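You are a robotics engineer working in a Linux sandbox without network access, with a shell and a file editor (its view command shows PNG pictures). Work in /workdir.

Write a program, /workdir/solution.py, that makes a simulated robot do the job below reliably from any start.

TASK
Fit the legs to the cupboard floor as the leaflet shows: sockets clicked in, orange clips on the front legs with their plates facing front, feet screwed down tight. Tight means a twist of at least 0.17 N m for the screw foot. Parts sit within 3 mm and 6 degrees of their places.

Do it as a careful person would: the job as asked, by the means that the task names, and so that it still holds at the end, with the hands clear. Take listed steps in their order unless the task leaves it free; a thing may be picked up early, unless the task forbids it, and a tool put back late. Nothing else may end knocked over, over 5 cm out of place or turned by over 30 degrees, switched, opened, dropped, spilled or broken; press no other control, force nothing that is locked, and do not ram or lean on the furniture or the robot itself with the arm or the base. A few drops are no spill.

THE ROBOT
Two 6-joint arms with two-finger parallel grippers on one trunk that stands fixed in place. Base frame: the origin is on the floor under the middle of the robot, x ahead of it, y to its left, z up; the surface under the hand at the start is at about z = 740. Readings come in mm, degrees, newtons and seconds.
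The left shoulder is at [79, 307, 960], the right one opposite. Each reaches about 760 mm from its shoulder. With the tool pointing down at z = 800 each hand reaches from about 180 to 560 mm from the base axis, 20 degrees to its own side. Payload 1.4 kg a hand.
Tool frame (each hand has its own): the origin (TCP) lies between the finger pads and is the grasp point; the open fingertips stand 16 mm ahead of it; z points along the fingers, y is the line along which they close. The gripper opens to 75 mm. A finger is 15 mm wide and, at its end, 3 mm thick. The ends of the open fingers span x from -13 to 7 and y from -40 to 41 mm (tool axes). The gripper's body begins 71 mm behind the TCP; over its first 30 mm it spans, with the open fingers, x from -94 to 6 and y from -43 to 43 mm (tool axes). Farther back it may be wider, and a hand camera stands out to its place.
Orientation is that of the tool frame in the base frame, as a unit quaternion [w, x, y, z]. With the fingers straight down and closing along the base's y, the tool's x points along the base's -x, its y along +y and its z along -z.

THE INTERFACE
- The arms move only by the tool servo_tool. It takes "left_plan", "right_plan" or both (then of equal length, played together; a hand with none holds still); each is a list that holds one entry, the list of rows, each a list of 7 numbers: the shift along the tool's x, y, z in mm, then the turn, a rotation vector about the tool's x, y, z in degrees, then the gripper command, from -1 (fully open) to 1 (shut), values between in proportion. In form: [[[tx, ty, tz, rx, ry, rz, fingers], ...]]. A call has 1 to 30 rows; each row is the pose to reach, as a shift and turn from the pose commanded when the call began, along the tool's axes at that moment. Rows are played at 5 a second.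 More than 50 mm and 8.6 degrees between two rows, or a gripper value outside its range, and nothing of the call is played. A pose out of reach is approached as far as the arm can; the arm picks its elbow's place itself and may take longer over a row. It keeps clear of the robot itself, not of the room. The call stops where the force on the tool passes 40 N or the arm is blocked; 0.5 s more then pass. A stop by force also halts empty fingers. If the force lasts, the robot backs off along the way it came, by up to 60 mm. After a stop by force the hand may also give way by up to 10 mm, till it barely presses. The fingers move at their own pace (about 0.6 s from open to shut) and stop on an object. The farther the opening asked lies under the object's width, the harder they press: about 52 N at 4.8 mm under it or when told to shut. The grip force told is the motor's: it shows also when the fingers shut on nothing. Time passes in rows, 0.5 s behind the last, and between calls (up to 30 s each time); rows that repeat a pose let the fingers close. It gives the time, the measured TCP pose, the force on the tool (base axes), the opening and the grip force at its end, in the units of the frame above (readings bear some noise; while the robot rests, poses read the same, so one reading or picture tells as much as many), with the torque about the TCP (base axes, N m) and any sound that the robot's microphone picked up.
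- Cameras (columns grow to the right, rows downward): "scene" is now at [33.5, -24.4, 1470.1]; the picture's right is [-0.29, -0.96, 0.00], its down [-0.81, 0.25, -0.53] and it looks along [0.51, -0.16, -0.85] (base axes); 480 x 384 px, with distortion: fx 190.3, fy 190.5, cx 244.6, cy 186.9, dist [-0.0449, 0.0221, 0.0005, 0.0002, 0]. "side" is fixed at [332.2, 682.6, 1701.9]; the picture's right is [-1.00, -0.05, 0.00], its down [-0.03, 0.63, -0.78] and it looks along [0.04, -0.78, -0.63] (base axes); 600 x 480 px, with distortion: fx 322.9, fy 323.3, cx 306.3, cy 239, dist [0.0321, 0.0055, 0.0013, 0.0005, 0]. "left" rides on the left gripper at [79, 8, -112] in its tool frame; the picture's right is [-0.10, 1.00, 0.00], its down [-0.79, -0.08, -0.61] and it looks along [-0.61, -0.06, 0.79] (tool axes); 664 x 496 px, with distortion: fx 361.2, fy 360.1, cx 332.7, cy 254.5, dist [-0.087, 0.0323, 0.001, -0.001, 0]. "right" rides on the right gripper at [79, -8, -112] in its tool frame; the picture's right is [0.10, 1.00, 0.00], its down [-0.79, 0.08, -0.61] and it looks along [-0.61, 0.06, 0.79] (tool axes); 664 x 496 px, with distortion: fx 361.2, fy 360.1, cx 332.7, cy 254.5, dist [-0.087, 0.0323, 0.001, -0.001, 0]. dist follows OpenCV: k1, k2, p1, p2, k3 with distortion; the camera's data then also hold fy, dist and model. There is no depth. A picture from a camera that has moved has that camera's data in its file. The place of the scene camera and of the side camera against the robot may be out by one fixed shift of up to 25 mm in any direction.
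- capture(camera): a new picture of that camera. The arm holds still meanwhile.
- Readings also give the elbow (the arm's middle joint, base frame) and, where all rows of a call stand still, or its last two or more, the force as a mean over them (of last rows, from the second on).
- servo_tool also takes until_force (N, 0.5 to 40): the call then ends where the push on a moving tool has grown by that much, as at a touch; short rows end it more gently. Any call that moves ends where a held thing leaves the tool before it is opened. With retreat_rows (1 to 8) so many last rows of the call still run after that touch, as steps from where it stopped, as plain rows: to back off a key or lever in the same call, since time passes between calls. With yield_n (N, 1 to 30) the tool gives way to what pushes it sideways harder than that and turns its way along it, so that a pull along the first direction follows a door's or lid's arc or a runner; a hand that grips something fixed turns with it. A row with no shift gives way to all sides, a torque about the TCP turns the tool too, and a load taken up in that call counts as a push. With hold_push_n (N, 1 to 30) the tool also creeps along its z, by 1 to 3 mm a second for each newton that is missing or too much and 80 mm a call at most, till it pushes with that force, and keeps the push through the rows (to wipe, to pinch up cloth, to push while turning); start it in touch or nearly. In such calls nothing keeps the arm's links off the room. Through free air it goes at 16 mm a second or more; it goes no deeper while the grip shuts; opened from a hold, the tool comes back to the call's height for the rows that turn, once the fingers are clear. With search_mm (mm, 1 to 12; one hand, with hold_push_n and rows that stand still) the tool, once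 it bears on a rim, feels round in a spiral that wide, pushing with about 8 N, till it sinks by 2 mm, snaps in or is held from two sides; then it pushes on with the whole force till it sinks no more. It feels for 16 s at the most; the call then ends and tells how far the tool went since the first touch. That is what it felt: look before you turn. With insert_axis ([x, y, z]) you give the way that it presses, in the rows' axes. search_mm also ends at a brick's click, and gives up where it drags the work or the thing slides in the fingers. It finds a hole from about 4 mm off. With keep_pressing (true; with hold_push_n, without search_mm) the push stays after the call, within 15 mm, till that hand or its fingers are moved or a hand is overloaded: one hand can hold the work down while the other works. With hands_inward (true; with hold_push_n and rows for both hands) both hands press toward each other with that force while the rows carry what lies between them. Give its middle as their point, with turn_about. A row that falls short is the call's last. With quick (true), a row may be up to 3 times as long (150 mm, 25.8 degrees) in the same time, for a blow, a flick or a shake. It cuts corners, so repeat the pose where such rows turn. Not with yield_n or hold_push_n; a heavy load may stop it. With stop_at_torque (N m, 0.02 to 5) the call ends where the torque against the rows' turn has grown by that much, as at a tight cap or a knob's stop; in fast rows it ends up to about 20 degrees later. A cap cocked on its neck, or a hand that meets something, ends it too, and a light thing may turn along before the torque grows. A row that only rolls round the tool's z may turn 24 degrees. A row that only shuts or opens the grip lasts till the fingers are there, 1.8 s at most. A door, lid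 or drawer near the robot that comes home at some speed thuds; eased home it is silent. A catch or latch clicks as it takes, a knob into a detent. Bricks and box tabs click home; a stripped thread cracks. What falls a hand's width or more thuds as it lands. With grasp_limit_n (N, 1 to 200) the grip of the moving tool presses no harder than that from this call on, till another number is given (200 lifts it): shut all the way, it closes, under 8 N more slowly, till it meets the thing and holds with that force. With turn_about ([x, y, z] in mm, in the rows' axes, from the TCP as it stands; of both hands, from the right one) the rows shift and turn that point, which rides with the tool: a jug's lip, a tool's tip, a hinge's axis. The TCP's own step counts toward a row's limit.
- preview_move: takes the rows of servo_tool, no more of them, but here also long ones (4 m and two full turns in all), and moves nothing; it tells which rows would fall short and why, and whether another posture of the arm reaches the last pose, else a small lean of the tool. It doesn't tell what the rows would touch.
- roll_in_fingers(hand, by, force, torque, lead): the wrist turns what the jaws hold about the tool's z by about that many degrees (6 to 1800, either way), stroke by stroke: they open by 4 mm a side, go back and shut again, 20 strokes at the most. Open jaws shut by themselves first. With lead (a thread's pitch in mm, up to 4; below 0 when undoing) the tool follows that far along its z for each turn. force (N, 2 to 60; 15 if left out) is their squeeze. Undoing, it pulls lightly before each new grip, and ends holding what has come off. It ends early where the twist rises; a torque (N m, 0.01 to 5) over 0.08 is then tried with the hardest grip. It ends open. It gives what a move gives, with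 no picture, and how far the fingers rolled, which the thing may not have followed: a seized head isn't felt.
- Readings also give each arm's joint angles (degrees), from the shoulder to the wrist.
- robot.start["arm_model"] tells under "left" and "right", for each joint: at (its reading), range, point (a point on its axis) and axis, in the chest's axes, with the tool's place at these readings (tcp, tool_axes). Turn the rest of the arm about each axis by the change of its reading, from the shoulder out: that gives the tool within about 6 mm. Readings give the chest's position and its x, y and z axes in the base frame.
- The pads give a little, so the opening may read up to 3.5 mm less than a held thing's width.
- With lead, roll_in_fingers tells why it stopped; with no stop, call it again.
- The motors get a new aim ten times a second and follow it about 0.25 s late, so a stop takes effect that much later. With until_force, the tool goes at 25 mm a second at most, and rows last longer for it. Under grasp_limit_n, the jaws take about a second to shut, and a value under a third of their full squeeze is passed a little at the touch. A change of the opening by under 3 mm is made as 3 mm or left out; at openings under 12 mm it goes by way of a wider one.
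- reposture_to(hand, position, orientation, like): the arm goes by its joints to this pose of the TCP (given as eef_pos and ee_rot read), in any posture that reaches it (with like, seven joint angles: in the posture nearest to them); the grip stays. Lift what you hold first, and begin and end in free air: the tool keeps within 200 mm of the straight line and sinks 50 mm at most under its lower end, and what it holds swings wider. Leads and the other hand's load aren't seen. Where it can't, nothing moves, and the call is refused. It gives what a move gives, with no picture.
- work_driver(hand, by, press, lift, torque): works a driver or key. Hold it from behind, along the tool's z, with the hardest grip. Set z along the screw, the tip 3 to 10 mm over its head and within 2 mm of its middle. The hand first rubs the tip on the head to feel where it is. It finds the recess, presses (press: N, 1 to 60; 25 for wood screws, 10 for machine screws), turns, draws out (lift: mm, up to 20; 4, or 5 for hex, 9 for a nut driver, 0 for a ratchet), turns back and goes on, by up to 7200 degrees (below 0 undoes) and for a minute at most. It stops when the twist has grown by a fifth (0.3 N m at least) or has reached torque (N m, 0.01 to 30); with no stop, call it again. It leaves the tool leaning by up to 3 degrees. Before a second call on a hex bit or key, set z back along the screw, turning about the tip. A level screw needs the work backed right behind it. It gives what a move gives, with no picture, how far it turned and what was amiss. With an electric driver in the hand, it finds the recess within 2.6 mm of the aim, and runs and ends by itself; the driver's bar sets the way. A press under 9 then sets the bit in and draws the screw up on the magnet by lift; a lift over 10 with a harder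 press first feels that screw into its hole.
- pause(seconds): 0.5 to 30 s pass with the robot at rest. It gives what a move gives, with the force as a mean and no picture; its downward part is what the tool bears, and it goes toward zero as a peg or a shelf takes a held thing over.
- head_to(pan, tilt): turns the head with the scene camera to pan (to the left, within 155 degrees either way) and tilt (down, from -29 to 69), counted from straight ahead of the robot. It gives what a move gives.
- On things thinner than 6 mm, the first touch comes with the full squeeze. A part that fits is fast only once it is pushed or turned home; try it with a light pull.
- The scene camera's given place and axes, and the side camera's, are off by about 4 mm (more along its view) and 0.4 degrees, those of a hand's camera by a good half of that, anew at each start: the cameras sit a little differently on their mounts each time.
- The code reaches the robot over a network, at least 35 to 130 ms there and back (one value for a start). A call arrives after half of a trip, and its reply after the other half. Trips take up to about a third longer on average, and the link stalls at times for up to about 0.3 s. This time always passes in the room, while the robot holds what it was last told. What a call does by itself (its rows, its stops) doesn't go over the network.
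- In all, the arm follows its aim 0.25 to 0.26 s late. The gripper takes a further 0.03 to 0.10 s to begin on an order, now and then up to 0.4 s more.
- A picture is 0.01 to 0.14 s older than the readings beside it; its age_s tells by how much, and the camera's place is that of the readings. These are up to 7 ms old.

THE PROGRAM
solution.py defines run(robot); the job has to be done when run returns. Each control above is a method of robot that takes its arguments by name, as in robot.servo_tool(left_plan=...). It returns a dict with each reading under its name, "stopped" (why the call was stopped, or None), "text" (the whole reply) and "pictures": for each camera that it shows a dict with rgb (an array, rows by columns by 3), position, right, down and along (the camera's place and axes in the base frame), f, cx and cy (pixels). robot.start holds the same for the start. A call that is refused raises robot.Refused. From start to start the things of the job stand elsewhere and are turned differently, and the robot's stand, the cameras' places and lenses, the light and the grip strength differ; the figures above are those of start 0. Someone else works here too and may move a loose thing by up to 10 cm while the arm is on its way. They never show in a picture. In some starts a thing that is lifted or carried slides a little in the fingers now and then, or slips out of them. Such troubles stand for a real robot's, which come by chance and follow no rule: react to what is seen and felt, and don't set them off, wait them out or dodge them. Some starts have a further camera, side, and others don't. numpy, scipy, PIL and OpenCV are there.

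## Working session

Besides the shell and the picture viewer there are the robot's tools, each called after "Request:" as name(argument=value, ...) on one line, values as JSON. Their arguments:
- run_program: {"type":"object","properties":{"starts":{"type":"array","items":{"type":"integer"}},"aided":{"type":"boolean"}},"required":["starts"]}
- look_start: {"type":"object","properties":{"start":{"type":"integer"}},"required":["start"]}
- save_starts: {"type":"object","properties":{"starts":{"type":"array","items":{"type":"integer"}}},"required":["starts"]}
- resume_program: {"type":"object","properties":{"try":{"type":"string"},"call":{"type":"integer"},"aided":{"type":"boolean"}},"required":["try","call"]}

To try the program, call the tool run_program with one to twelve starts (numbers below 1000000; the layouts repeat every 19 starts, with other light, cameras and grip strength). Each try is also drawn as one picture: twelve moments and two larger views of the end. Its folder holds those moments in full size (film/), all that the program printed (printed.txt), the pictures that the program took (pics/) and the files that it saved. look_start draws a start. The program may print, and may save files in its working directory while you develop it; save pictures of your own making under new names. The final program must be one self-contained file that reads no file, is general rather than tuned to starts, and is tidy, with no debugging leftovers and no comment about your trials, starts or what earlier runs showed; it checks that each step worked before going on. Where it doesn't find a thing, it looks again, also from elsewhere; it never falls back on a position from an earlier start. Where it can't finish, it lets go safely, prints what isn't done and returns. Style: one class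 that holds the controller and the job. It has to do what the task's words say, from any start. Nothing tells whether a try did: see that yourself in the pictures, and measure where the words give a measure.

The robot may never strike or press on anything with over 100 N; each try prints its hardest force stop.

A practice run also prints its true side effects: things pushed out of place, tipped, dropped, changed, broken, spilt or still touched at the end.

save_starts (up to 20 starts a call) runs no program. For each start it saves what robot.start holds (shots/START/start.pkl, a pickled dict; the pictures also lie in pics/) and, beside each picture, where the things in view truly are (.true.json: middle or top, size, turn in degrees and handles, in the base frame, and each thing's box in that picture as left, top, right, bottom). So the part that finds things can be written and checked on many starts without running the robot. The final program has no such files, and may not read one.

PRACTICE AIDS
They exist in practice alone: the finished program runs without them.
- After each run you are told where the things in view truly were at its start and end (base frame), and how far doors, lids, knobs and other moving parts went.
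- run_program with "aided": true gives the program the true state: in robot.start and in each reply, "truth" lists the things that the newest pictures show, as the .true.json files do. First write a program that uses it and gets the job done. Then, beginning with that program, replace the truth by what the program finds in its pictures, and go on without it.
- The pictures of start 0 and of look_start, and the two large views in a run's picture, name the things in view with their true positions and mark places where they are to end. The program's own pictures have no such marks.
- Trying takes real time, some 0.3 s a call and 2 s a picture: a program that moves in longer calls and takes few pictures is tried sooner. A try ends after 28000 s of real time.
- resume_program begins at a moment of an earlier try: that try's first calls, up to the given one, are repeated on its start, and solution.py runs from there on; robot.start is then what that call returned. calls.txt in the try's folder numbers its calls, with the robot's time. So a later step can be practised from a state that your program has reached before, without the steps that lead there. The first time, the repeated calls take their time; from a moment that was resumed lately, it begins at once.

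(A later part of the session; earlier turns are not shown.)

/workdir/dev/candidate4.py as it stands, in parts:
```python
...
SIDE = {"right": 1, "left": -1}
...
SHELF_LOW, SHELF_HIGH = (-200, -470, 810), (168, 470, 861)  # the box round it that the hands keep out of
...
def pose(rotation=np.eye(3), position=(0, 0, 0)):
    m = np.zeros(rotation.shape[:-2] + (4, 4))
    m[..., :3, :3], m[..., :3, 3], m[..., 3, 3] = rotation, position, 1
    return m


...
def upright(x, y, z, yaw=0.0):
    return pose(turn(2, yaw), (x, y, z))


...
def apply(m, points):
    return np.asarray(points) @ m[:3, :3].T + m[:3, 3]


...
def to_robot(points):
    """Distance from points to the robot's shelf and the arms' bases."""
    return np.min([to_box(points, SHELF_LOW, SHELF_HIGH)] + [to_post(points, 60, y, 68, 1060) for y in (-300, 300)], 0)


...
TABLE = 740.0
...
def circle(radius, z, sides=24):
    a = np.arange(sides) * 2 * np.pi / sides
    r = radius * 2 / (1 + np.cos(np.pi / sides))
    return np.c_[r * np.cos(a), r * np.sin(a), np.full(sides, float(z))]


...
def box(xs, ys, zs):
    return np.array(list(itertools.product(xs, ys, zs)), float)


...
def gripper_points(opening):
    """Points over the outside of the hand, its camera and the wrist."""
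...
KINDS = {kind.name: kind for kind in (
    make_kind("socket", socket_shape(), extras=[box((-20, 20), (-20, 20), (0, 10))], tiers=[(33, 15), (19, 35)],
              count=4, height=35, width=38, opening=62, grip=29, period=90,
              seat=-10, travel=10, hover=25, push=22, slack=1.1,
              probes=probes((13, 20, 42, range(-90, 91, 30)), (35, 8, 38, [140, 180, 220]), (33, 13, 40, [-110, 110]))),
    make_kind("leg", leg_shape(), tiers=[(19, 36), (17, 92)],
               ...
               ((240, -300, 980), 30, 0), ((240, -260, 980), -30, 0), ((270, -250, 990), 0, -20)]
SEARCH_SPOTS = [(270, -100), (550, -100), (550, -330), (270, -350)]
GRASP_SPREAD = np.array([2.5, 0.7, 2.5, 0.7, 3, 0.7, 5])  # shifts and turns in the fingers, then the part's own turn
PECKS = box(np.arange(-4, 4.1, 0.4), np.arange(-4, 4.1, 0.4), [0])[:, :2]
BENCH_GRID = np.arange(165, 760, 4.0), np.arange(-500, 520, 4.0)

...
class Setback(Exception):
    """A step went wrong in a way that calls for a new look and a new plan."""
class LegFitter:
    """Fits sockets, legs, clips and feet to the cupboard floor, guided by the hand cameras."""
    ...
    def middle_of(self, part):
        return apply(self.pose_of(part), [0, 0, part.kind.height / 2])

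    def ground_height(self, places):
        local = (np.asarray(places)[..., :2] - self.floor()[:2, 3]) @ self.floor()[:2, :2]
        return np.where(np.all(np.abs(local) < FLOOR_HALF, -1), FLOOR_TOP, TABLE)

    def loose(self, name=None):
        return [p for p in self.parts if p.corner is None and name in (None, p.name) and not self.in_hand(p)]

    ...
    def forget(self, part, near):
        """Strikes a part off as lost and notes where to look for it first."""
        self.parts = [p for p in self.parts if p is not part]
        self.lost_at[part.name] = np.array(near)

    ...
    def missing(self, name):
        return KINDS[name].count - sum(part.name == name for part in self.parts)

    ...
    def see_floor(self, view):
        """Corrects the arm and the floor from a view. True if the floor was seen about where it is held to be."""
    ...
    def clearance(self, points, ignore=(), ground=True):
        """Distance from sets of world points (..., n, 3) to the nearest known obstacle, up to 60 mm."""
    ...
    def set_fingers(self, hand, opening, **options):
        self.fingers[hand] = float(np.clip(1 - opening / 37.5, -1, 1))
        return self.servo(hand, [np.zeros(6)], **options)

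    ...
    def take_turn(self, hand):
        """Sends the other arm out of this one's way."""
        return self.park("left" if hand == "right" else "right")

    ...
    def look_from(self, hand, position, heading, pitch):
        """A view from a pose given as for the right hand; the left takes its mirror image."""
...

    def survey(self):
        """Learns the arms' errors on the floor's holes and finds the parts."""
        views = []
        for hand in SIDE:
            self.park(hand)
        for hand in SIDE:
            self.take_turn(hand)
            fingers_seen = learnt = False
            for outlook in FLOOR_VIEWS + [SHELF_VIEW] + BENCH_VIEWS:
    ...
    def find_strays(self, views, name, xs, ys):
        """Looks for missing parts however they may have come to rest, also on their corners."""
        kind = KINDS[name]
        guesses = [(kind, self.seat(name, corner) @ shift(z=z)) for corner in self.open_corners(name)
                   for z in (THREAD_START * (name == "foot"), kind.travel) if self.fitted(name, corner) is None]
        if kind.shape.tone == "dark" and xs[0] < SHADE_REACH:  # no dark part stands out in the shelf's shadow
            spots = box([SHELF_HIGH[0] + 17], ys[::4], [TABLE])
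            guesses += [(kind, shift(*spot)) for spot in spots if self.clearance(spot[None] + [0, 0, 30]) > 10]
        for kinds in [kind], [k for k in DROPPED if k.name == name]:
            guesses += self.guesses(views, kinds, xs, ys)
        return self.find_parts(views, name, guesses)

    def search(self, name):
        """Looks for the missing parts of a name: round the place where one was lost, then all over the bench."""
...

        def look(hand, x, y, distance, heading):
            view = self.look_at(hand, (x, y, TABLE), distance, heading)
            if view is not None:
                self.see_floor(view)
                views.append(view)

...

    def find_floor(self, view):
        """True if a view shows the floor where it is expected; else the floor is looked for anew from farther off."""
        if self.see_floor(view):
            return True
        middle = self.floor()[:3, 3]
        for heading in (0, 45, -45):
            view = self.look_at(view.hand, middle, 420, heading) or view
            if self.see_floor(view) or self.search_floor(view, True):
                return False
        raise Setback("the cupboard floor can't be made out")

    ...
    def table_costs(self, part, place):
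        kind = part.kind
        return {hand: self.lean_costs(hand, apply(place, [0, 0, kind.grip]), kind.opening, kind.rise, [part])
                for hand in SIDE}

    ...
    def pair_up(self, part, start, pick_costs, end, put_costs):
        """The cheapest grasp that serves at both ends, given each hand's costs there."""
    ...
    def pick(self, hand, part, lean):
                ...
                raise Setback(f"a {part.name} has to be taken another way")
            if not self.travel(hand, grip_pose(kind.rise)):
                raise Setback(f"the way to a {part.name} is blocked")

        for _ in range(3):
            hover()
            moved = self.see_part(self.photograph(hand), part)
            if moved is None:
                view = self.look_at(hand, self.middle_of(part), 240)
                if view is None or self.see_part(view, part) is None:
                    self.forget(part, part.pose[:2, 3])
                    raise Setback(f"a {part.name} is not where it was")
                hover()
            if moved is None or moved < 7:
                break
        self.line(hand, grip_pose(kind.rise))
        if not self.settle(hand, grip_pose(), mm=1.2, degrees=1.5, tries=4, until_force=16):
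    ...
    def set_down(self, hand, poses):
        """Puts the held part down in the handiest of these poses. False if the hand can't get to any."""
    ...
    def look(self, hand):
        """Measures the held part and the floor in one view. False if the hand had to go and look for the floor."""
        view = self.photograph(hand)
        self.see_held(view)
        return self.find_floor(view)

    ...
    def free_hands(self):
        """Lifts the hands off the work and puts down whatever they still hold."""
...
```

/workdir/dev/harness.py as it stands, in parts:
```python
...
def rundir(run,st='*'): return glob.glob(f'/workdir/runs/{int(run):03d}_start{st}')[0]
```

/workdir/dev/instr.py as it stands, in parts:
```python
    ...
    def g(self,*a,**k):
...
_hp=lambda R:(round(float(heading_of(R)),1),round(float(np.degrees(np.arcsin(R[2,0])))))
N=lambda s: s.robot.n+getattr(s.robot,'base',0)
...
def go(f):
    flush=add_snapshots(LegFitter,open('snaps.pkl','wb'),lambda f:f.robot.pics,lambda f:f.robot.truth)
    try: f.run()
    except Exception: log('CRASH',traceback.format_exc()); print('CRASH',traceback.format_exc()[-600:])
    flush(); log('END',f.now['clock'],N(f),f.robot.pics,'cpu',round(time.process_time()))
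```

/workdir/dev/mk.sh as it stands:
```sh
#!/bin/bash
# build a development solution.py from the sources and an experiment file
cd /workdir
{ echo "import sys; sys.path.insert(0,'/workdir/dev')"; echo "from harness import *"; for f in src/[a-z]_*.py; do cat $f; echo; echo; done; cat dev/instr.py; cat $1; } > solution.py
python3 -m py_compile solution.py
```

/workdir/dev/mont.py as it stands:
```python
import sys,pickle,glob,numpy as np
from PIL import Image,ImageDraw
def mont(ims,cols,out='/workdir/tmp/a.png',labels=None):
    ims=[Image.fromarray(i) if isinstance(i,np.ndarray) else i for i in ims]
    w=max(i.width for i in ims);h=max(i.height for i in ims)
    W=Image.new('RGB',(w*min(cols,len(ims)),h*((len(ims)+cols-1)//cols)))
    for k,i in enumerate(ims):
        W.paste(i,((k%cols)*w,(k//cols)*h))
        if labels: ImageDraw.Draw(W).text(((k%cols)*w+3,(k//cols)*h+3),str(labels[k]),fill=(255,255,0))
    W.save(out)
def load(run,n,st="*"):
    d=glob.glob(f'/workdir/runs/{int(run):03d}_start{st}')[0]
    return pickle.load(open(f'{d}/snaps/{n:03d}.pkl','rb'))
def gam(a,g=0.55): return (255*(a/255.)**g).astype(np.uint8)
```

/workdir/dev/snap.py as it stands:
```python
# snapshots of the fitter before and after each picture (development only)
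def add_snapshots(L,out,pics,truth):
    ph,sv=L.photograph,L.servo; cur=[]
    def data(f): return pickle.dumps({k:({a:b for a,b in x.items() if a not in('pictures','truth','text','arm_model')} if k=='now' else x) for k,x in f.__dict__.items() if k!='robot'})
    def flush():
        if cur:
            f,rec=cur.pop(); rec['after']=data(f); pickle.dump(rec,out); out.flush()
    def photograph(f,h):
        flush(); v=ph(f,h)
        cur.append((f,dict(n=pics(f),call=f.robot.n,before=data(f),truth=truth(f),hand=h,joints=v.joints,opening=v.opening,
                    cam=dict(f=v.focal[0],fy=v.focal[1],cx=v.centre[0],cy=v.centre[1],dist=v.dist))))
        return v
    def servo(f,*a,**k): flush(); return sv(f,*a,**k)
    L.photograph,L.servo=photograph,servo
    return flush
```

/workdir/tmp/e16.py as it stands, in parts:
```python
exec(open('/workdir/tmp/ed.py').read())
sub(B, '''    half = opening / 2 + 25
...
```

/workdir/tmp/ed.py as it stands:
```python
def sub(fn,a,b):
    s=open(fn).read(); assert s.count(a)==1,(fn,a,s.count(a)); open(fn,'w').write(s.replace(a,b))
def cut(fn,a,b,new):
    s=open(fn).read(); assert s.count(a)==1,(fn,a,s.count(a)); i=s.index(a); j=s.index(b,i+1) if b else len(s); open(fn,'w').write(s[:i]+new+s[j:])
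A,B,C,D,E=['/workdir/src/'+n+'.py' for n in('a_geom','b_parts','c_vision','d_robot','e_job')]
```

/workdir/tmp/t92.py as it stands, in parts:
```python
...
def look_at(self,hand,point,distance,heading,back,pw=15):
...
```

```bash
cd /workdir && cat > tmp/e1.py <<'EOF'
exec(open('/workdir/tmp/ed.py').read())
sub(D,'''SEARCH_SPOTS =''','''UNDER_SHELF_VIEWS = [((300, -160, 930), 135, 15), ((340, -400, 930), -120, 15)]
SEARCH_SPOTS =''')
sub(D,'np.arange(165, 760, 4.0)','np.arange(149, 760, 4.0)')
sub(D,'''            spots = box([SHELF_HIGH[0] + 17], ys[::4], [TABLE])''','''            spots = box(SHELF_HIGH[0] + np.array([-7, 17]), ys[::4], [TABLE])''')
cut(D,'''        def look(hand, x, y, distance, heading):''','''    def find_floor''','''        def keep(view):
            if view is not None:
                self.see_floor(view)
                views.append(view)

        def find(hand, xs, ys):
            if xs[0] < SHELF_HIGH[0] and self.take_turn(hand):
                for outlook in UNDER_SHELF_VIEWS:
                    keep(self.look_from(hand, *outlook))
            fallen = [part for part in self.find_strays(views, name, xs, ys) if part.kind is not KINDS[name]]
            for part in fallen:
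                keep(self.look_for(hand, part))
            if fallen:
                self.parts = [p for p in self.parts if not any(p is part for part in fallen)]
                self.find_strays(views, name, xs, ys)

        if near is not None:
            hand, span = "left" if near[1] > 0 else "right", np.arange(-170, 171, 4.0)
            self.set_fingers(hand, 75)
            for heading in (-45, 45, 0):
                keep(self.look_at(hand, (*near, TABLE), 380, heading))
            find(hand, near[0] + span, near[1] + span)
        for hand, side in SIDE.items():
            if self.missing(name):
                self.set_fingers(hand, 75)
                for (x, y), heading in itertools.product(SEARCH_SPOTS, (-30, 60)):
                    keep(self.look_at(hand, (x, y * side, TABLE), 340, (heading - 20 * (self.setbacks % 4)) * side))
                find(hand, *BENCH_GRID)

''')
sub(D,'''    def survey(self):''','''    def look_for(self, hand, part):
        """A good view of a loose part, or None. Under the robot's shelf it only shows from low in front."""
        middle = self.middle_of(part)
        if middle[0] > SHELF_HIGH[0] + 12:
            return self.look_at(hand, middle, 240)
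        return self.look_from(hand, *UNDER_SHELF_VIEWS[int(abs(middle[1]) > 320)]) if self.take_turn(hand) else None

    def survey(self):''')
sub(E,'view = self.look_at(hand, self.middle_of(part), 240)','view = self.look_for(hand, part)')
EOF
python3 tmp/e1.py && cat > dev/x12.py <<'EOF'
def run(robot):
    f=LegFitter(Rec(robot)); rng=np.random.default_rng(int(abs(sum(robot.start['right_eef_pos'])*10+robot.start['pictures']['left']['rgb'].sum())))
    def job():
        f.survey()
        for name in ('foot','socket','clip','leg'):
            try:
                part=min(f.loose(name),key=lambda p:p.pose[0,3]); old=part.pose.copy(); way=None
                for x0 in np.arange(rng.uniform(148,185),200,4):
                    for y in old[1,3]+rng.permutation(np.arange(-90,91,15)):
                        place=upright(x0,y,TABLE,rng.uniform(0,360))
                        if f.clearance(place[:3,3][None]+[0,0,5],[part],ground=False)<45 or f.ground_height(place[:3,3]+circle(50,0)).max()>TABLE: continue
                        w=f.pair_up(part,part.pose,f.table_costs(part,part.pose),place,f.table_costs(part,place))
                        if w.cost<38: way=w; break
                    if way: break
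                if not way: log('NOPLACE',name); continue
                f.pick(way.hand,part,way.lean)
                f.set_down(way.hand,[way.place@upright(0,0,0,s) for s in np.arange(0,360,KINDS[name].period or 7.5)])
                log('HIDDEN',name,part.pose[:2,3],'from',old[:2,3],'#',N(f)); f.forget(part,old[:2,3]); f.tried=[]
                for k in range(3):
                    try:
                        if k: f.free_hands()
                        known=list(f.parts)
                        if f.missing(name): f.search(name)
                        new=[p for p in f.loose(name) if np.linalg.norm(p.pose[:2,3]-part.pose[:2,3])<60]
                        if not new: raise Setback('none found')
                        if new[0].kind.tilt: f.forget(new[0],new[0].pose[:2,3]); raise Setback('taken for fallen')
                        w=f.pair_up(new[0],new[0].pose,f.table_costs(new[0],new[0].pose),old,f.table_costs(new[0],old)); log('REPLAN',w.hand,_hp(w.lean),w.cost)
                        f.pick(w.hand,new[0],w.lean)
                        f.set_down(w.hand,[old@upright(0,0,0,s) for s in np.arange(0,360,KINDS[name].period or 7.5)]); log('RECOVERED',name,k); break
                    except Setback as e: log('SETBACK',e,'#',N(f),'p',f.robot.pics); f.setbacks+=1
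            except Setback as e: log('SETUP SETBACK',e); f.free_hands()
    f.run=job; go(f)
EOF
dev/mk.sh dev/x12.py
```

```text
(no output)
```

Request:
run_program(starts=[401,402,404,411], aided=true)

```text
start 401: the program ran to its end; ended at 7 s after 4 calls; force stops 0; side effects: none; picture: runs/043_start401/film.png
truly, at the start (base frame, mm): cupboard floor middle [327.0, -108.0, 749.0], turned -86.0 degrees; cabinet leg middle [204.0, -326.0, 786.0], turned -94.0 degrees; cabinet leg middle [337.0, -324.0, 786.0], turned -78.0 degrees; cabinet leg middle [405.0, -312.0, 786.0], turned 31.0 degrees; cabinet leg middle [514.0, -268.0, 786.0], turned -52.0 degrees; plinth clip middle [241.0, -412.0, 748.0], turned -72.0 degrees; plinth clip middle [419.0, -399.0, 748.0], turned -140.0 degrees; leg socket middle [214.0, 133.0, 757.0], turned -88.0 degrees; screw foot middle [210.0, 216.0, 756.0], turned 87.0 degrees; leg socket middle [309.0, 101.0, 757.0], turned -106.0 degrees; screw foot middle [333.0, 216.0, 756.0], turned -79.0 degrees; leg socket middle [384.0, 125.0, 757.0], turned -91.0 degrees; screw foot middle [606.0, 156.0, 756.0], turned 102.0 degrees; leg socket middle [494.0, 135.0, 757.0], turned -56.0 degrees; screw foot middle [436.0, 277.0, 756.0], turned 55.0 degrees; star knob middle [286.0, 390.0, 832.0], turned -90.0 degrees
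truly, at the end (base frame, mm): cupboard floor middle [327.0, -108.0, 749.0], turned -86.0 degrees; cabinet leg middle [204.0, -326.0, 786.0], turned -94.0 degrees; cabinet leg middle [337.0, -324.0, 786.0], turned -78.0 degrees; cabinet leg middle [405.0, -312.0, 786.0], turned 31.0 degrees; cabinet leg middle [514.0, -268.0, 786.0], turned -52.0 degrees; plinth clip middle [241.0, -412.0, 748.0], turned -72.0 degrees; plinth clip middle [419.0, -399.0, 748.0], turned -140.0 degrees; leg socket middle [214.0, 133.0, 757.0], turned -88.0 degrees; screw foot middle [210.0, 216.0, 756.0], turned 87.0 degrees; leg socket middle [309.0, 101.0, 757.0], turned -106.0 degrees; screw foot middle [333.0, 216.0, 756.0], turned -79.0 degrees; leg socket middle [384.0, 125.0, 757.0], turned -91.0 degrees; screw foot middle [606.0, 156.0, 756.0], turned 102.0 degrees; leg socket middle [494.0, 135.0, 757.0], turned -56.0 degrees; screw foot middle [436.0, 277.0, 756.0], turned 55.0 degrees; star knob middle [286.0, 390.0, 832.0], turned -90.0 degrees
CRASH Traceback (most recent call last):
  File "solution.py", line 1996, in go
    try: f.run()
         ~~~~~^^
  File "solution.py", line 2002, in job
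    f.survey()
    ~~~~~~~~^^
  File "solution.py", line 1915, in g
    try: r=f(self,*a,**k)
           ~^^^^^^^^^^^^^
  File "solution.py", line 1253, in survey
    view = self.look_from(hand, *outlook)
  File "solution.py", line 1222, in look_from
    return self.photograph(hand)
           ~~~~~~~~~~~~~~~^^^^^^
  File "<string>", line 10, in photograph
  File "<string>", line 4, in data
AttributeError: Can't get local object 'run.<locals>.job'

start 402: the program ran to its end; ended at 7 s after 4 calls; force stops 0; side effects: none; picture: runs/043_start402/film.png
truly, at the start (base frame, mm): cupboard floor middle [356.0, -118.0, 749.0], turned -88.0 degrees; cabinet leg middle [278.0, -317.0, 786.0], turned -101.0 degrees; cabinet leg middle [356.0, -321.0, 786.0], turned -92.0 degrees; cabinet leg middle [439.0, -315.0, 786.0], turned -87.0 degrees; cabinet leg middle [525.0, -363.0, 786.0], turned -49.0 degrees; plinth clip middle [281.0, -388.0, 748.0], turned -82.0 degrees; plinth clip middle [378.0, -391.0, 748.0], turned -147.0 degrees; leg socket middle [252.0, 112.0, 757.0], turned -97.0 degrees; screw foot middle [351.0, 196.0, 756.0], turned -6.0 degrees; leg socket middle [364.0, 97.0, 757.0], turned 176.0 degrees; screw foot middle [264.0, 209.0, 756.0], turned 8.0 degrees; leg socket middle [441.0, 94.0, 757.0], turned -83.0 degrees; screw foot middle [680.0, 139.0, 756.0], turned 111.0 degrees; leg socket middle [518.0, 128.0, 757.0], turned -80.0 degrees; screw foot middle [522.0, 211.0, 756.0], turned 112.0 degrees; star knob middle [336.0, 390.0, 832.0], turned -90.0 degrees
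truly, at the end (base frame, mm): cupboard floor middle [356.0, -118.0, 749.0], turned -88.0 degrees; cabinet leg middle [278.0, -317.0, 786.0], turned -101.0 degrees; cabinet leg middle [356.0, -321.0, 786.0], turned -92.0 degrees; cabinet leg middle [439.0, -315.0, 786.0], turned -87.0 degrees; cabinet leg middle [525.0, -363.0, 786.0], turned -49.0 degrees; plinth clip middle [281.0, -388.0, 748.0], turned -82.0 degrees; plinth clip middle [378.0, -391.0, 748.0], turned -147.0 degrees; leg socket middle [252.0, 112.0, 757.0], turned -97.0 degrees; screw foot middle [351.0, 196.0, 756.0], turned -6.0 degrees; leg socket middle [364.0, 97.0, 757.0], turned 176.0 degrees; screw foot middle [264.0, 209.0, 756.0], turned 8.0 degrees; leg socket middle [441.0, 94.0, 757.0], turned -83.0 degrees; screw foot middle [680.0, 139.0, 756.0], turned 111.0 degrees; leg socket middle [518.0, 128.0, 757.0], turned -80.0 degrees; screw foot middle [522.0, 211.0, 756.0], turned 112.0 degrees; star knob middle [336.0, 390.0, 832.0], turned -90.0 degrees
CRASH Traceback (most recent call last):
  File "solution.py", line 1996, in go
    try: f.run()
         ~~~~~^^
  File "solution.py", line 2002, in job
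    f.survey()
    ~~~~~~~~^^
  File "solution.py", line 1915, in g
    try: r=f(self,*a,**k)
           ~^^^^^^^^^^^^^
  File "solution.py", line 1253, in survey
    view = self.look_from(hand, *outlook)
  File "solution.py", line 1222, in look_from
    return self.photograph(hand)
           ~~~~~~~~~~~~~~~^^^^^^
  File "<string>", line 10, in photograph
  File "<string>", line 4, in data
AttributeError: Can't get local object 'run.<locals>.job'

start 404: the program ran to its end; ended at 9 s after 4 calls; force stops 0; side effects: none; picture: runs/043_start404/film.png
truly, at the start (base frame, mm): cupboard floor middle [345.0, -15.0, 749.0], turned -90.0 degrees; cabinet leg middle [202.0, -270.0, 786.0], turned -68.0 degrees; cabinet leg middle [269.0, -206.0, 786.0], turned -83.0 degrees; cabinet leg middle [396.0, -211.0, 786.0], turned -80.0 degrees; cabinet leg middle [497.0, -207.0, 786.0], turned -45.0 degrees; plinth clip middle [299.0, -294.0, 748.0], turned -80.0 degrees; plinth clip middle [489.0, -302.0, 748.0], turned -122.0 degrees; leg socket middle [221.0, 217.0, 757.0], turned -166.0 degrees; screw foot middle [201.0, 301.0, 756.0], turned 140.0 degrees; leg socket middle [311.0, 233.0, 757.0], turned -92.0 degrees; screw foot middle [458.0, 382.0, 756.0], turned -25.0 degrees; leg socket middle [387.0, 214.0, 757.0], turned -110.0 degrees; screw foot middle [360.0, 317.0, 756.0], turned 136.0 degrees; leg socket middle [473.0, 245.0, 757.0], turned -79.0 degrees; screw foot middle [621.0, 296.0, 756.0], turned -51.0 degrees; star knob middle [286.0, 490.0, 832.0], turned -90.0 degrees
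truly, at the end (base frame, mm): cupboard floor middle [345.0, -15.0, 749.0], turned -90.0 degrees; cabinet leg middle [202.0, -270.0, 786.0], turned -68.0 degrees; cabinet leg middle [269.0, -206.0, 786.0], turned -83.0 degrees; cabinet leg middle [396.0, -211.0, 786.0], turned -80.0 degrees; cabinet leg middle [497.0, -207.0, 786.0], turned -45.0 degrees; plinth clip middle [299.0, -294.0, 748.0], turned -80.0 degrees; plinth clip middle [489.0, -302.0, 748.0], turned -122.0 degrees; leg socket middle [221.0, 217.0, 757.0], turned -166.0 degrees; screw foot middle [201.0, 301.0, 756.0], turned 140.0 degrees; leg socket middle [311.0, 233.0, 757.0], turned -92.0 degrees; screw foot middle [458.0, 382.0, 756.0], turned -25.0 degrees; leg socket middle [387.0, 214.0, 757.0], turned -110.0 degrees; screw foot middle [360.0, 317.0, 756.0], turned 136.0 degrees; leg socket middle [473.0, 245.0, 757.0], turned -79.0 degrees; screw foot middle [621.0, 296.0, 756.0], turned -51.0 degrees; star knob middle [286.0, 490.0, 832.0], turned -90.0 degrees
CRASH Traceback (most recent call last):
  File "solution.py", line 1996, in go
    try: f.run()
         ~~~~~^^
  File "solution.py", line 2002, in job
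    f.survey()
    ~~~~~~~~^^
  File "solution.py", line 1915, in g
    try: r=f(self,*a,**k)
           ~^^^^^^^^^^^^^
  File "solution.py", line 1253, in survey
    view = self.look_from(hand, *outlook)
  File "solution.py", line 1222, in look_from
    return self.photograph(hand)
           ~~~~~~~~~~~~~~~^^^^^^
  File "<string>", line 10, in photograph
  File "<string>", line 4, in data
AttributeError: Can't get local object 'run.<locals>.job'

start 411: the program ran to its end; ended at 9 s after 4 calls; force stops 0; side effects: none; picture: runs/043_start411/film.png
truly, at the start (base frame, mm): cupboard floor middle [445.0, -69.0, 749.0], turned -90.0 degrees; cabinet leg middle [237.0, -252.0, 786.0], turned -89.0 degrees; cabinet leg middle [378.0, -274.0, 786.0], turned -94.0 degrees; cabinet leg middle [440.0, -266.0, 786.0], turned -91.0 degrees; cabinet leg middle [530.0, -264.0, 786.0], turned -69.0 degrees; plinth clip middle [277.0, -327.0, 748.0], turned -31.0 degrees; plinth clip middle [532.0, -347.0, 748.0], turned -142.0 degrees; leg socket middle [263.0, 11.0, 757.0], turned -110.0 degrees; screw foot middle [321.0, 235.0, 756.0], turned 143.0 degrees; leg socket middle [246.0, 95.0, 757.0], turned -91.0 degrees; screw foot middle [422.0, 270.0, 756.0], turned -13.0 degrees; leg socket middle [422.0, 177.0, 757.0], turned 172.0 degrees; screw foot middle [641.0, 234.0, 756.0], turned -27.0 degrees; leg socket middle [534.0, 135.0, 757.0], turned -95.0 degrees; screw foot middle [552.0, 208.0, 756.0], turned 99.0 degrees; star knob middle [336.0, 440.0, 832.0], turned -90.0 degrees
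truly, at the end (base frame, mm): cupboard floor middle [445.0, -69.0, 749.0], turned -90.0 degrees; cabinet leg middle [237.0, -252.0, 786.0], turned -89.0 degrees; cabinet leg middle [378.0, -274.0, 786.0], turned -94.0 degrees; cabinet leg middle [440.0, -266.0, 786.0], turned -91.0 degrees; cabinet leg middle [530.0, -264.0, 786.0], turned -69.0 degrees; plinth clip middle [277.0, -327.0, 748.0], turned -31.0 degrees; plinth clip middle [532.0, -347.0, 748.0], turned -142.0 degrees; leg socket middle [263.0, 11.0, 757.0], turned -110.0 degrees; screw foot middle [321.0, 235.0, 756.0], turned 143.0 degrees; leg socket middle [246.0, 95.0, 757.0], turned -91.0 degrees; screw foot middle [422.0, 270.0, 756.0], turned -13.0 degrees; leg socket middle [422.0, 177.0, 757.0], turned 172.0 degrees; screw foot middle [641.0, 234.0, 756.0], turned -27.0 degrees; leg socket middle [534.0, 135.0, 757.0], turned -95.0 degrees; screw foot middle [552.0, 208.0, 756.0], turned 99.0 degrees; star knob middle [336.0, 440.0, 832.0], turned -90.0 degrees
CRASH Traceback (most recent call last):
  File "solution.py", line 1996, in go
    try: f.run()
         ~~~~~^^
  File "solution.py", line 2002, in job
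    f.survey()
    ~~~~~~~~^^
  File "solution.py", line 1915, in g
    try: r=f(self,*a,**k)
           ~^^^^^^^^^^^^^
  File "solution.py", line 1253, in survey
    view = self.look_from(hand, *outlook)
  File "solution.py", line 1222, in look_from
    return self.photograph(hand)
           ~~~~~~~~~~~~~~~^^^^^^
  File "<string>", line 10, in photograph
  File "<string>", line 4, in data
AttributeError: Can't get local object 'run.<locals>.job'
```

```bash
cd /workdir && sed -i 's/    f.run=job; go(f)/    LegFitter.run=lambda s: job()\n    go(f)/' dev/x12.py && dev/mk.sh dev/x12.py && tail -3 solution.py
```

```text
            except Setback as e: log('SETUP SETBACK',e); f.free_hands()
    LegFitter.run=lambda s: job()
    go(f)
```

Request:
run_program(starts=[401,402,404], aided=true)

```text
start 401: the program ran to its end; ended at 428 s after 259 calls; force stops 0; side effects: none; picture: runs/044_start401/film.png
truly, at the start (base frame, mm): cupboard floor middle [327.0, -108.0, 749.0], turned -86.0 degrees; cabinet leg middle [204.0, -326.0, 786.0], turned -94.0 degrees; cabinet leg middle [337.0, -324.0, 786.0], turned -78.0 degrees; cabinet leg middle [405.0, -312.0, 786.0], turned 31.0 degrees; cabinet leg middle [514.0, -268.0, 786.0], turned -52.0 degrees; plinth clip middle [241.0, -412.0, 748.0], turned -72.0 degrees; plinth clip middle [419.0, -399.0, 748.0], turned -140.0 degrees; leg socket middle [214.0, 133.0, 757.0], turned -88.0 degrees; screw foot middle [210.0, 216.0, 756.0], turned 87.0 degrees; leg socket middle [309.0, 101.0, 757.0], turned -106.0 degrees; screw foot middle [333.0, 216.0, 756.0], turned -79.0 degrees; leg socket middle [384.0, 125.0, 757.0], turned -91.0 degrees; screw foot middle [606.0, 156.0, 756.0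], turned 102.0 degrees; leg socket middle [494.0, 135.0, 757.0], turned -56.0 degrees; screw foot middle [436.0, 277.0, 756.0], turned 55.0 degrees; star knob middle [286.0, 390.0, 832.0], turned -90.0 degrees
truly, at the end (base frame, mm): cupboard floor middle [327.0, -108.0, 749.0], turned -86.0 degrees; cabinet leg middle [204.0, -326.0, 786.0], turned -94.0 degrees; cabinet leg middle [337.0, -324.0, 786.0], turned -78.0 degrees; cabinet leg middle [405.0, -312.0, 786.0], turned 31.0 degrees; cabinet leg middle [514.0, -268.0, 786.0], turned -52.0 degrees; plinth clip middle [236.0, -413.0, 748.0], turned -71.0 degrees; plinth clip middle [419.0, -399.0, 748.0], turned -140.0 degrees; leg socket middle [214.0, 132.0, 757.0], turned -88.0 degrees; screw foot middle [210.0, 216.0, 756.0], turned 92.0 degrees; leg socket middle [309.0, 101.0, 757.0], turned -106.0 degrees; screw foot middle [333.0, 216.0, 756.0], turned -79.0 degrees; leg socket middle [384.0, 125.0, 757.0], turned -91.0 degrees; leg socket middle [494.0, 135.0, 757.0], turned -56.0 degrees; star knob middle [286.0, 390.0, 832.0], turned -90.0 degrees; bridge bar middle [311.0, 390.0, 816.0], turned -90.0 degrees; cracked roller middle [286.0, 390.0, 789.0], turned -90.0 degrees

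start 402: the program ran to its end; ended at 1048 s after 642 calls; force stops 0; side effects: lg socket on the floor; lg foot on the floor; lg clip on the floor; picture: runs/044_start402/film.png
truly, at the start (base frame, mm): cupboard floor middle [356.0, -118.0, 749.0], turned -88.0 degrees; cabinet leg middle [278.0, -317.0, 786.0], turned -101.0 degrees; cabinet leg middle [356.0, -321.0, 786.0], turned -92.0 degrees; cabinet leg middle [439.0, -315.0, 786.0], turned -87.0 degrees; cabinet leg middle [525.0, -363.0, 786.0], turned -49.0 degrees; plinth clip middle [281.0, -388.0, 748.0], turned -82.0 degrees; plinth clip middle [378.0, -391.0, 748.0], turned -147.0 degrees; leg socket middle [252.0, 112.0, 757.0], turned -97.0 degrees; screw foot middle [351.0, 196.0, 756.0], turned -6.0 degrees; leg socket middle [364.0, 97.0, 757.0], turned 176.0 degrees; screw foot middle [264.0, 209.0, 756.0], turned 8.0 degrees; leg socket middle [441.0, 94.0, 757.0], turned -83.0 degrees; screw foot middle [680.0, 139.0, 756.0], turned 111.0 degrees; leg socket middle [518.0, 128.0, 757.0], turned -80.0 degrees; screw foot middle [522.0, 211.0, 756.0], turned 112.0 degrees; star knob middle [336.0, 390.0, 832.0], turned -90.0 degrees
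truly, at the end (base frame, mm): cupboard floor middle [356.0, -118.0, 749.0], turned -88.0 degrees; cabinet leg middle [278.0, -317.0, 786.0], turned -103.0 degrees; cabinet leg middle [356.0, -321.0, 786.0], turned -92.0 degrees; cabinet leg middle [439.0, -315.0, 786.0], turned -87.0 degrees; cabinet leg middle [525.0, -363.0, 786.0], turned -49.0 degrees; plinth clip middle [120.0, -407.0, 8.0], turned 19.0 degrees; plinth clip middle [378.0, -391.0, 748.0], turned -147.0 degrees; leg socket middle [-123.0, 229.0, 24.0], turned -123.0 degrees; screw foot middle [351.0, 196.0, 756.0], turned -6.0 degrees; leg socket middle [364.0, 97.0, 757.0], turned 176.0 degrees; leg socket middle [441.0, 94.0, 757.0], turned -83.0 degrees; screw foot middle [680.0, 139.0, 756.0], turned 111.0 degrees; leg socket middle [518.0, 128.0, 757.0], turned -80.0 degrees; screw foot middle [522.0, 211.0, 756.0], turned 112.0 degrees; star knob middle [336.0, 390.0, 832.0], turned -90.0 degrees; bridge bar middle [361.0, 390.0, 816.0], turned -90.0 degrees

start 404: the program ran to its end; ended at 791 s after 479 calls; force stops 0; side effects: lg foot on the floor; picture: runs/044_start404/film.png
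truly, at the start (base frame, mm): cupboard floor middle [345.0, -15.0, 749.0], turned -90.0 degrees; cabinet leg middle [202.0, -270.0, 786.0], turned -68.0 degrees; cabinet leg middle [269.0, -206.0, 786.0], turned -83.0 degrees; cabinet leg middle [396.0, -211.0, 786.0], turned -80.0 degrees; cabinet leg middle [497.0, -207.0, 786.0], turned -45.0 degrees; plinth clip middle [299.0, -294.0, 748.0], turned -80.0 degrees; plinth clip middle [489.0, -302.0, 748.0], turned -122.0 degrees; leg socket middle [221.0, 217.0, 757.0], turned -166.0 degrees; screw foot middle [201.0, 301.0, 756.0], turned 140.0 degrees; leg socket middle [311.0, 233.0, 757.0], turned -92.0 degrees; screw foot middle [458.0, 382.0, 756.0], turned -25.0 degrees; leg socket middle [387.0, 214.0, 757.0], turned -110.0 degrees; screw foot middle [360.0, 317.0, 756.0], turned 136.0 degrees; leg socket middle [473.0, 245.0, 757.0], turned -79.0 degrees; screw foot middle [621.0, 296.0, 756.0], turned -51.0 degrees; star knob middle [286.0, 490.0, 832.0], turned -90.0 degrees
truly, at the end (base frame, mm): cupboard floor middle [345.0, -15.0, 749.0], turned -90.0 degrees; cabinet leg middle [211.0, -282.0, 756.0], turned -22.0 degrees; cabinet leg middle [269.0, -206.0, 786.0], turned -83.0 degrees; cabinet leg middle [396.0, -211.0, 786.0], turned -80.0 degrees; cabinet leg middle [497.0, -207.0, 786.0], turned -45.0 degrees; plinth clip middle [296.0, -294.0, 748.0], turned -80.0 degrees; plinth clip middle [489.0, -302.0, 748.0], turned -122.0 degrees; leg socket middle [222.0, 217.0, 757.0], turned -166.0 degrees; screw foot middle [596.0, 399.0, 16.0], turned 30.0 degrees; leg socket middle [313.0, 234.0, 757.0], turned -93.0 degrees; screw foot middle [458.0, 382.0, 756.0], turned -25.0 degrees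; leg socket middle [387.0, 214.0, 757.0], turned -110.0 degrees; screw foot middle [360.0, 317.0, 756.0], turned 136.0 degrees; leg socket middle [473.0, 245.0, 757.0], turned -79.0 degrees; screw foot middle [621.0, 296.0, 756.0], turned -51.0 degrees; star knob middle [286.0, 490.0, 832.0], turned -90.0 degrees
```

```bash
cd /workdir && for d in runs/044_*; do echo $d; sed -n '/^survey/,$p' $d/log.txt | grep -E "HIDDEN|FOUND|SETBACK|REPLAN|RECOVERED|NOPLACE|CRASH|TRAVEL|END" | cut -c1-150; done
```

```text
runs/044_start401
HIDDEN foot [172.2 218.2] from [209.5 217.9] # 67
FOUND foot [([170.0, 218.0], 0, 0)] 3.0s []
FOUND foot [] 3.7s [([171.0, 216.0, 756.0], 0), ([333.0, 216.0, 756.0], 0), ([606.0, 156.0, 756.0], 0), ([436.0, 277.0, 756.0], 0)]
FOUND foot [([170.0, 218.0], 0, 0)] 3.9s []
FOUND foot [([170.0, 218.0], 0, 0)] 4.1s []
REPLAN left (-0.0, 15) 21.413991191752473
RECOVERED foot 0
TRAVEL FAILED left [170.6 104.7 800.3] [179.3 104.6 800.7] # 169
HIDDEN socket [212.4 136.1] from [213.9 134.7] # 169
FOUND socket [([178.0, 104.0], 31, 0)] 7.7s []
REPLAN left (-0.0, 20) 11.530151499267344
RECOVERED socket 0
HIDDEN clip [ 167.7 -467.3] from [ 247.5 -409.8] # 220
FOUND clip [([165.0, -468.0], -156, 0)] 3.0s []
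REPLAN right (-82.5, 15) 25.787539678205206
RECOVERED clip 0
SETUP SETBACK the fingers did not get round a leg
END 427.9 259 68 cpu 57
runs/044_start402
TRAVEL FAILED left [157.3 134.6 798.3] [179.1 134.8 798.5] # 65
HIDDEN foot [264.4 208.6] from [266.1 209.5] # 65
FOUND foot [] 2.8s [([351.0, 196.0, 756.0], 0), ([450.0, 836.0, 21.0], 72), ([680.0, 139.0, 756.0], 0), ([522.0, 211.0, 756.0], 0)]
FOUND foot [] 3.4s [([351.0, 196.0, 756.0], 0), ([450.0, 836.0, 21.0], 72), ([680.0, 139.0, 756.0], 0), ([522.0, 211.0, 756.0], 0)]
FOUND foot [] 3.9s [([351.0, 196.0, 756.0], 0), ([450.0, 836.0, 21.0], 72), ([680.0, 139.0, 756.0], 0), ([522.0, 211.0, 756.0], 0)]
SETBACK none found # 157 p 49
FOUND foot [] 4.3s [([351.0, 196.0, 756.0], 0), ([450.0, 836.0, 21.0], 72), ([680.0, 139.0, 756.0], 0), ([522.0, 211.0, 756.0], 0)]
FOUND foot [] 4.8s [([351.0, 196.0, 756.0], 0), ([450.0, 836.0, 21.0], 72), ([680.0, 139.0, 756.0], 0), ([522.0, 211.0, 756.0], 0)]
SETBACK none found # 232 p 70
FOUND foot [] 3.6s [([351.0, 196.0, 756.0], 0), ([450.0, 836.0, 21.0], 72), ([680.0, 139.0, 756.0], 0), ([522.0, 211.0, 756.0], 0)]
FOUND foot [] 4.3s [([351.0, 196.0, 756.0], 0), ([450.0, 836.0, 21.0], 72), ([680.0, 139.0, 756.0], 0), ([522.0, 211.0, 756.0], 0)]
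SETBACK none found # 298 p 90
TRAVEL FAILED left [167.4 172.  800.8] [182.5 170.1 801.2] # 309
HIDDEN socket [252.5 112.3] from [253.8 112.1] # 309
FOUND socket [([158.0, 93.0], 92, 63)] 7.1s [([-123.0, 229.0, 24.0], 109)]
FOUND socket [([171.0, 134.0], -62, 160)] 7.6s [([-123.0, 229.0, 24.0], 109)]
SETBACK none found # 336 p 98
SETBACK none found # 342 p 99
SETBACK none found # 343 p 99
HIDDEN clip [ 164.3 -434.6] from [ 286.4 -389.7] # 362
FOUND clip [] 2.6s [([120.0, -407.0, 8.0], 0), ([378.0, -391.0, 748.0], 0)]
FOUND clip [] 4.4s [([120.0, -407.0, 8.0], 0), ([378.0, -391.0, 748.0], 0)]
FOUND clip [] 4.3s [([120.0, -407.0, 8.0], 0), ([378.0, -391.0, 748.0], 0)]
SETBACK none found # 446 p 127
FOUND clip [] 4.1s [([120.0, -407.0, 8.0], 0), ([378.0, -391.0, 748.0], 0)]
FOUND clip [] 4.3s [([120.0, -407.0, 8.0], 0), ([378.0, -391.0, 748.0], 0)]
SETBACK none found # 518 p 147
FOUND clip [] 3.8s [([120.0, -407.0, 8.0], 0), ([378.0, -391.0, 748.0], 0)]
FOUND clip [] 4.3s [([120.0, -407.0, 8.0], 0), ([378.0, -391.0, 748.0], 0)]
SETBACK none found # 589 p 167
HIDDEN leg [ 183.2 -396. ] from [ 278.3 -319.7] # 607
FOUND leg [([183.0, -397.0], -6, 0)] 3.7s []
REPLAN right (-0.0, 20) 11.492093615621847
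RECOVERED leg 0
END 1048.0 642 178 cpu 137
runs/044_start404
TRAVEL FAILED left [179.8 299.9 798.7] [190.4 299.6 799.2] # 64
HIDDEN foot [202.5 299.6] from [201.5 300.6] # 64
FOUND foot [] 2.6s [([596.0, 399.0, 16.0], 180), ([458.0, 382.0, 756.0], 0), ([360.0, 317.0, 756.0], 0), ([621.0, 296.0, 756.0], 0)]
FOUND foot [] 3.3s [([596.0, 399.0, 16.0], 180), ([458.0, 382.0, 756.0], 0), ([360.0, 317.0, 756.0], 0), ([621.0, 296.0, 756.0], 0)]
FOUND foot [] 4.6s [([596.0, 399.0, 16.0], 180), ([458.0, 382.0, 756.0], 0), ([360.0, 317.0, 756.0], 0), ([621.0, 296.0, 756.0], 0)]
SETBACK none found # 151 p 49
FOUND foot [] 2.6s [([596.0, 399.0, 16.0], 180), ([458.0, 382.0, 756.0], 0), ([360.0, 317.0, 756.0], 0), ([621.0, 296.0, 756.0], 0)]
FOUND foot [] 4.7s [([596.0, 399.0, 16.0], 180), ([458.0, 382.0, 756.0], 0), ([360.0, 317.0, 756.0], 0), ([621.0, 296.0, 756.0], 0)]
FOUND foot [] 4.3s [([596.0, 399.0, 16.0], 180), ([458.0, 382.0, 756.0], 0), ([360.0, 317.0, 756.0], 0), ([621.0, 296.0, 756.0], 0)]
SETBACK none found # 233 p 72
FOUND foot [] 5.1s [([596.0, 399.0, 16.0], 180), ([458.0, 382.0, 756.0], 0), ([360.0, 317.0, 756.0], 0), ([621.0, 296.0, 756.0], 0)]
FOUND foot [] 4.4s [([596.0, 399.0, 16.0], 180), ([458.0, 382.0, 756.0], 0), ([360.0, 317.0, 756.0], 0), ([621.0, 296.0, 756.0], 0)]
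SETBACK none found # 300 p 92
TRAVEL FAILED left [156.6 215.6 802. ] [182.4 215.7 805. ] # 311
HIDDEN socket [221.6 215.3] from [223.  215.7] # 311
FOUND socket [([175.0, 215.0], 17, 0)] 10.8s []
REPLAN left (-0.0, 20) 15.038234826713985
RECOVERED socket 0
HIDDEN clip [ 176.6 -354.5] from [ 305.7 -294.7] # 362
FOUND clip [([177.0, -354.0], -64, 0)] 3.3s []
REPLAN right (-0.0, 25) 27.083797118201957
RECOVERED clip 0
TRAVEL FAILED right [ 176.6 -333.6  826.8] [ 184.8 -318.5  827.1] # 404
HIDDEN leg [ 202.  -272.4] from [ 201.6 -272.5] # 404
FOUND leg [([167.0, -297.0], 107, 95.5)] 5.0s [([211.0, -282.0, 756.0], 96)]
FOUND leg [([167.0, -297.0], 107, 95.5)] 7.4s [([211.0, -282.0, 756.0], 96)]
SETBACK taken for fallen # 423 p 121
FOUND leg [] 1.6s [([211.0, -282.0, 756.0], 96), ([269.0, -206.0, 786.0], 0), ([396.0, -211.0, 786.0], 0), ([497.0, -207.0, 786.0], 0)]
FOUND leg [([167.0, -297.0], 107, 95.5)] 5.9s [([211.0, -282.0, 756.0], 96)]
FOUND leg [([167.0, -297.0], 107, 95.5)] 6.6s [([211.0, -282.0, 756.0], 96)]
SETBACK none found # 478 p 135
SETBACK none found # 479 p 135
END 790.5 479 135 cpu 124
```

```bash
cd /workdir && cat > tmp/t94.py <<'EOF'
exec(open('/workdir/dev/off.py').read())
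import re
for st in (401,402,404):
    d=rundir(44,st); f=open(d+'/calls.pkl','rb'); n=-1
    while True:
        try: name,k,o=pickle.load(f)
        except EOFError: break
        n+=1
        if name!='servo_tool' or isinstance(o,str): continue
        extra=[l for l in o['text'].split('\n') if not l.startswith(harness.STD) and not l.startswith('truth')]
        t=' '.join(extra)
        if 'itself' in t or 'short' in t or 'clear' in t:
            h='left' if 'left_plan' in k else 'right'; w,x,y,z=o[h+'_ee_rot']; T=pose(Rotation.from_quat([x,y,z,w]).as_matrix(),o[h+'_eef_pos'])
            P=gripper_points(o[h+'_gripper_width']); g=to_robot(apply(T,P))
            print(st,n,h,T[:3,3],_hp(T),'w',o[h+'_gripper_width'],'gap %.1f'%g.min(),P[g.argmin()],apply(T,P)[g.argmin()],t[:110])
EOF
python3 tmp/t94.py | cut -c1-250; grep -B8 "did not get round" runs/044_start401/log.txt | cut -c1-330
```

```text
401 67 left [171.3 213.2 786.5] (3.7, 16) w 63.4 gap 0.8 [  6.5  47.8 -24.7] [168.8 261.6 810.7] left hand out of reach, approached as far as the arm can: row 2 (row 2: the arm would meet the robot's body; s
401 168 left [176.4  99.  802. ] (-0.9, 21) w 36.8 gap 3.6 [  6.5 -26.   -4.3] [171.5  73.2 809.1] left hand out of reach, approached as far as the arm can: row 12 (row 12: the arm would meet the robot's body;
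401 169 left [176.4  99.1 802. ] (-0.9, 21) w 36.8 gap 3.6 [  6.5 -26.   -4.3] [171.5  73.3 809.1] left hand out of reach, approached as far as the arm can: row 1 (row 1: the arm would meet the robot's body; s
402 64 left [178.1 133.3 797.7] (2.5, 25) w 48.6 gap 6.5 [ 6.5 31.9 -4.3] [172.6 164.8 805.4] left hand out of reach, approached as far as the arm can: row 12 (row 12: the arm would meet the robot's body;
402 65 left [177.8 133.6 797.9] (2.5, 25) w 48.6 gap 6.1 [ 6.5 31.9 -4.3] [172.3 165.1 805.6] left hand out of reach, approached as far as the arm can: row 1 (row 1: the arm would meet the robot's body; s
402 308 left [180.8 169.5 801. ] (1.6, 25) w 36.6 gap 8.2 [ 6.5 25.9 -4.3] [176.  195.2 808.2] left hand out of reach, approached as far as the arm can: row 19 (row 19: the arm would meet the robot's body;
402 309 left [180.6 169.3 801. ] (1.5, 25) w 36.6 gap 8.1 [ 6.5 25.9 -4.3] [175.8 195.  808.1] left hand out of reach, approached as far as the arm can: row 1 (row 1: the arm would meet the robot's body; s
402 356 right [ 172.8 -435.1  782.5] (10.2, 18) w 35.4 gap 0.8 [  6.5  33.8 -24.7] [ 168.7 -402.9  809.6] right hand out of reach, approached as far as the arm can: row 13 (row 13: the arm would meet the robot's body
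402 358 right [ 169.3 -434.   771.7] (10.6, 18) w 35.4 gap 1.3 [  6.5  39.  -34.8] [ 167.3 -396.6  808.7] right hand out of reach, approached as far as the arm can: row 2 (row 2: the arm would meet the robot's body; 
402 362 right [ 168.3 -434.1  763.5] (11.2, 19) w 50.4 gap -1.0 [  6.   60.2 -50. ] [ 167.  -375.1  815.2] right hand out of reach, approached as far as the arm can: row 2 (row 2: the arm would meet the robot's body; 
404 63 left [186.8 300.6 803.3] (-16.0, 32) w 48.6 gap 7.0 [  6.5 -31.9  -4.3] [175.  271.1 811.6] left hand out of reach, approached as far as the arm can: row 2 (row 2: the arm would meet the robot's body; s
404 64 left [186.8 300.6 803.3] (-16.0, 32) w 48.6 gap 7.0 [  6.5 -31.9  -4.3] [175.  271.1 811.6] left hand out of reach, approached as far as the arm can: row 1 (row 1: the arm would meet the robot's body; s
404 310 left [179.8 217.8 809.3] (-4.2, 28) w 36.5 gap 2.7 [  6.5 -22.9   5.8] [169.7 195.5 807.9] left hand out of reach, approached as far as the arm can: row 2 (row 2: the arm would meet the robot's body; s
404 311 left [179.7 217.9 809.3] (-4.1, 28) w 36.5 gap 2.7 [  6.5 -22.9   5.8] [169.6 195.6 807.9] left hand out of reach, approached as far as the arm can: row 1 (row 1: the arm would meet the robot's body; s
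404 403 right [ 182.6 -315.4  828.4] (-12.3, 32) w 26.5 gap -2.6 [  6.5 -16.2  16. ] [ 165.4 -328.5  818.7] right hand out of reach, approached as far as the arm can: row 4 (row 4: the arm would meet the robot's body; 
404 404 right [ 182.6 -315.4  828.4] (-12.3, 32) w 26.5 gap -2.6 [  6.5 -16.2  16. ] [ 165.4 -328.5  818.7] right hand out of reach, approached as far as the arm can: row 1 (row 1: the arm would meet the robot's body; 
  #252 t=415.9 servo r {'until_force': 8} F [1.5, -0.5, 0.0] Tz -0.01 w 36.5 51.1 | stopped in row 7 (right hand): the force on the tool changed by as much as was asked; the commanded pose now lies on the row's line, as far along as the tool got
  PUSH 8 rel [192.  -28.4 -59.3] yaw 14.4 tilt 1.0 None # 252
SETDOWN True [ 247.5 -409.8  739.9] # 254
RECOVERED clip 0
   locate p68 leg 0 sup 0.89 n 71 [ 0.6 -0.5  0. ] 13.0 true ([204.0, -326.0, 786.0], -94.0, 0)
  #258 t=426.8 servo r {'until_force': 16} F [1.3, -0.3, -0.8] Tz 0.02 w 56.3 0.1 | stopped in row 6 (right hand): the force on the tool changed by as much as was asked; the commanded pose now lies on the row's line, as far along as the tool got
  PUSH 16  None # 258
   settle False [-4.6  1.  12. ] [-0.2  1.2 -0.2]  # 258
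SETUP SETBACK the fingers did not get round a leg
```

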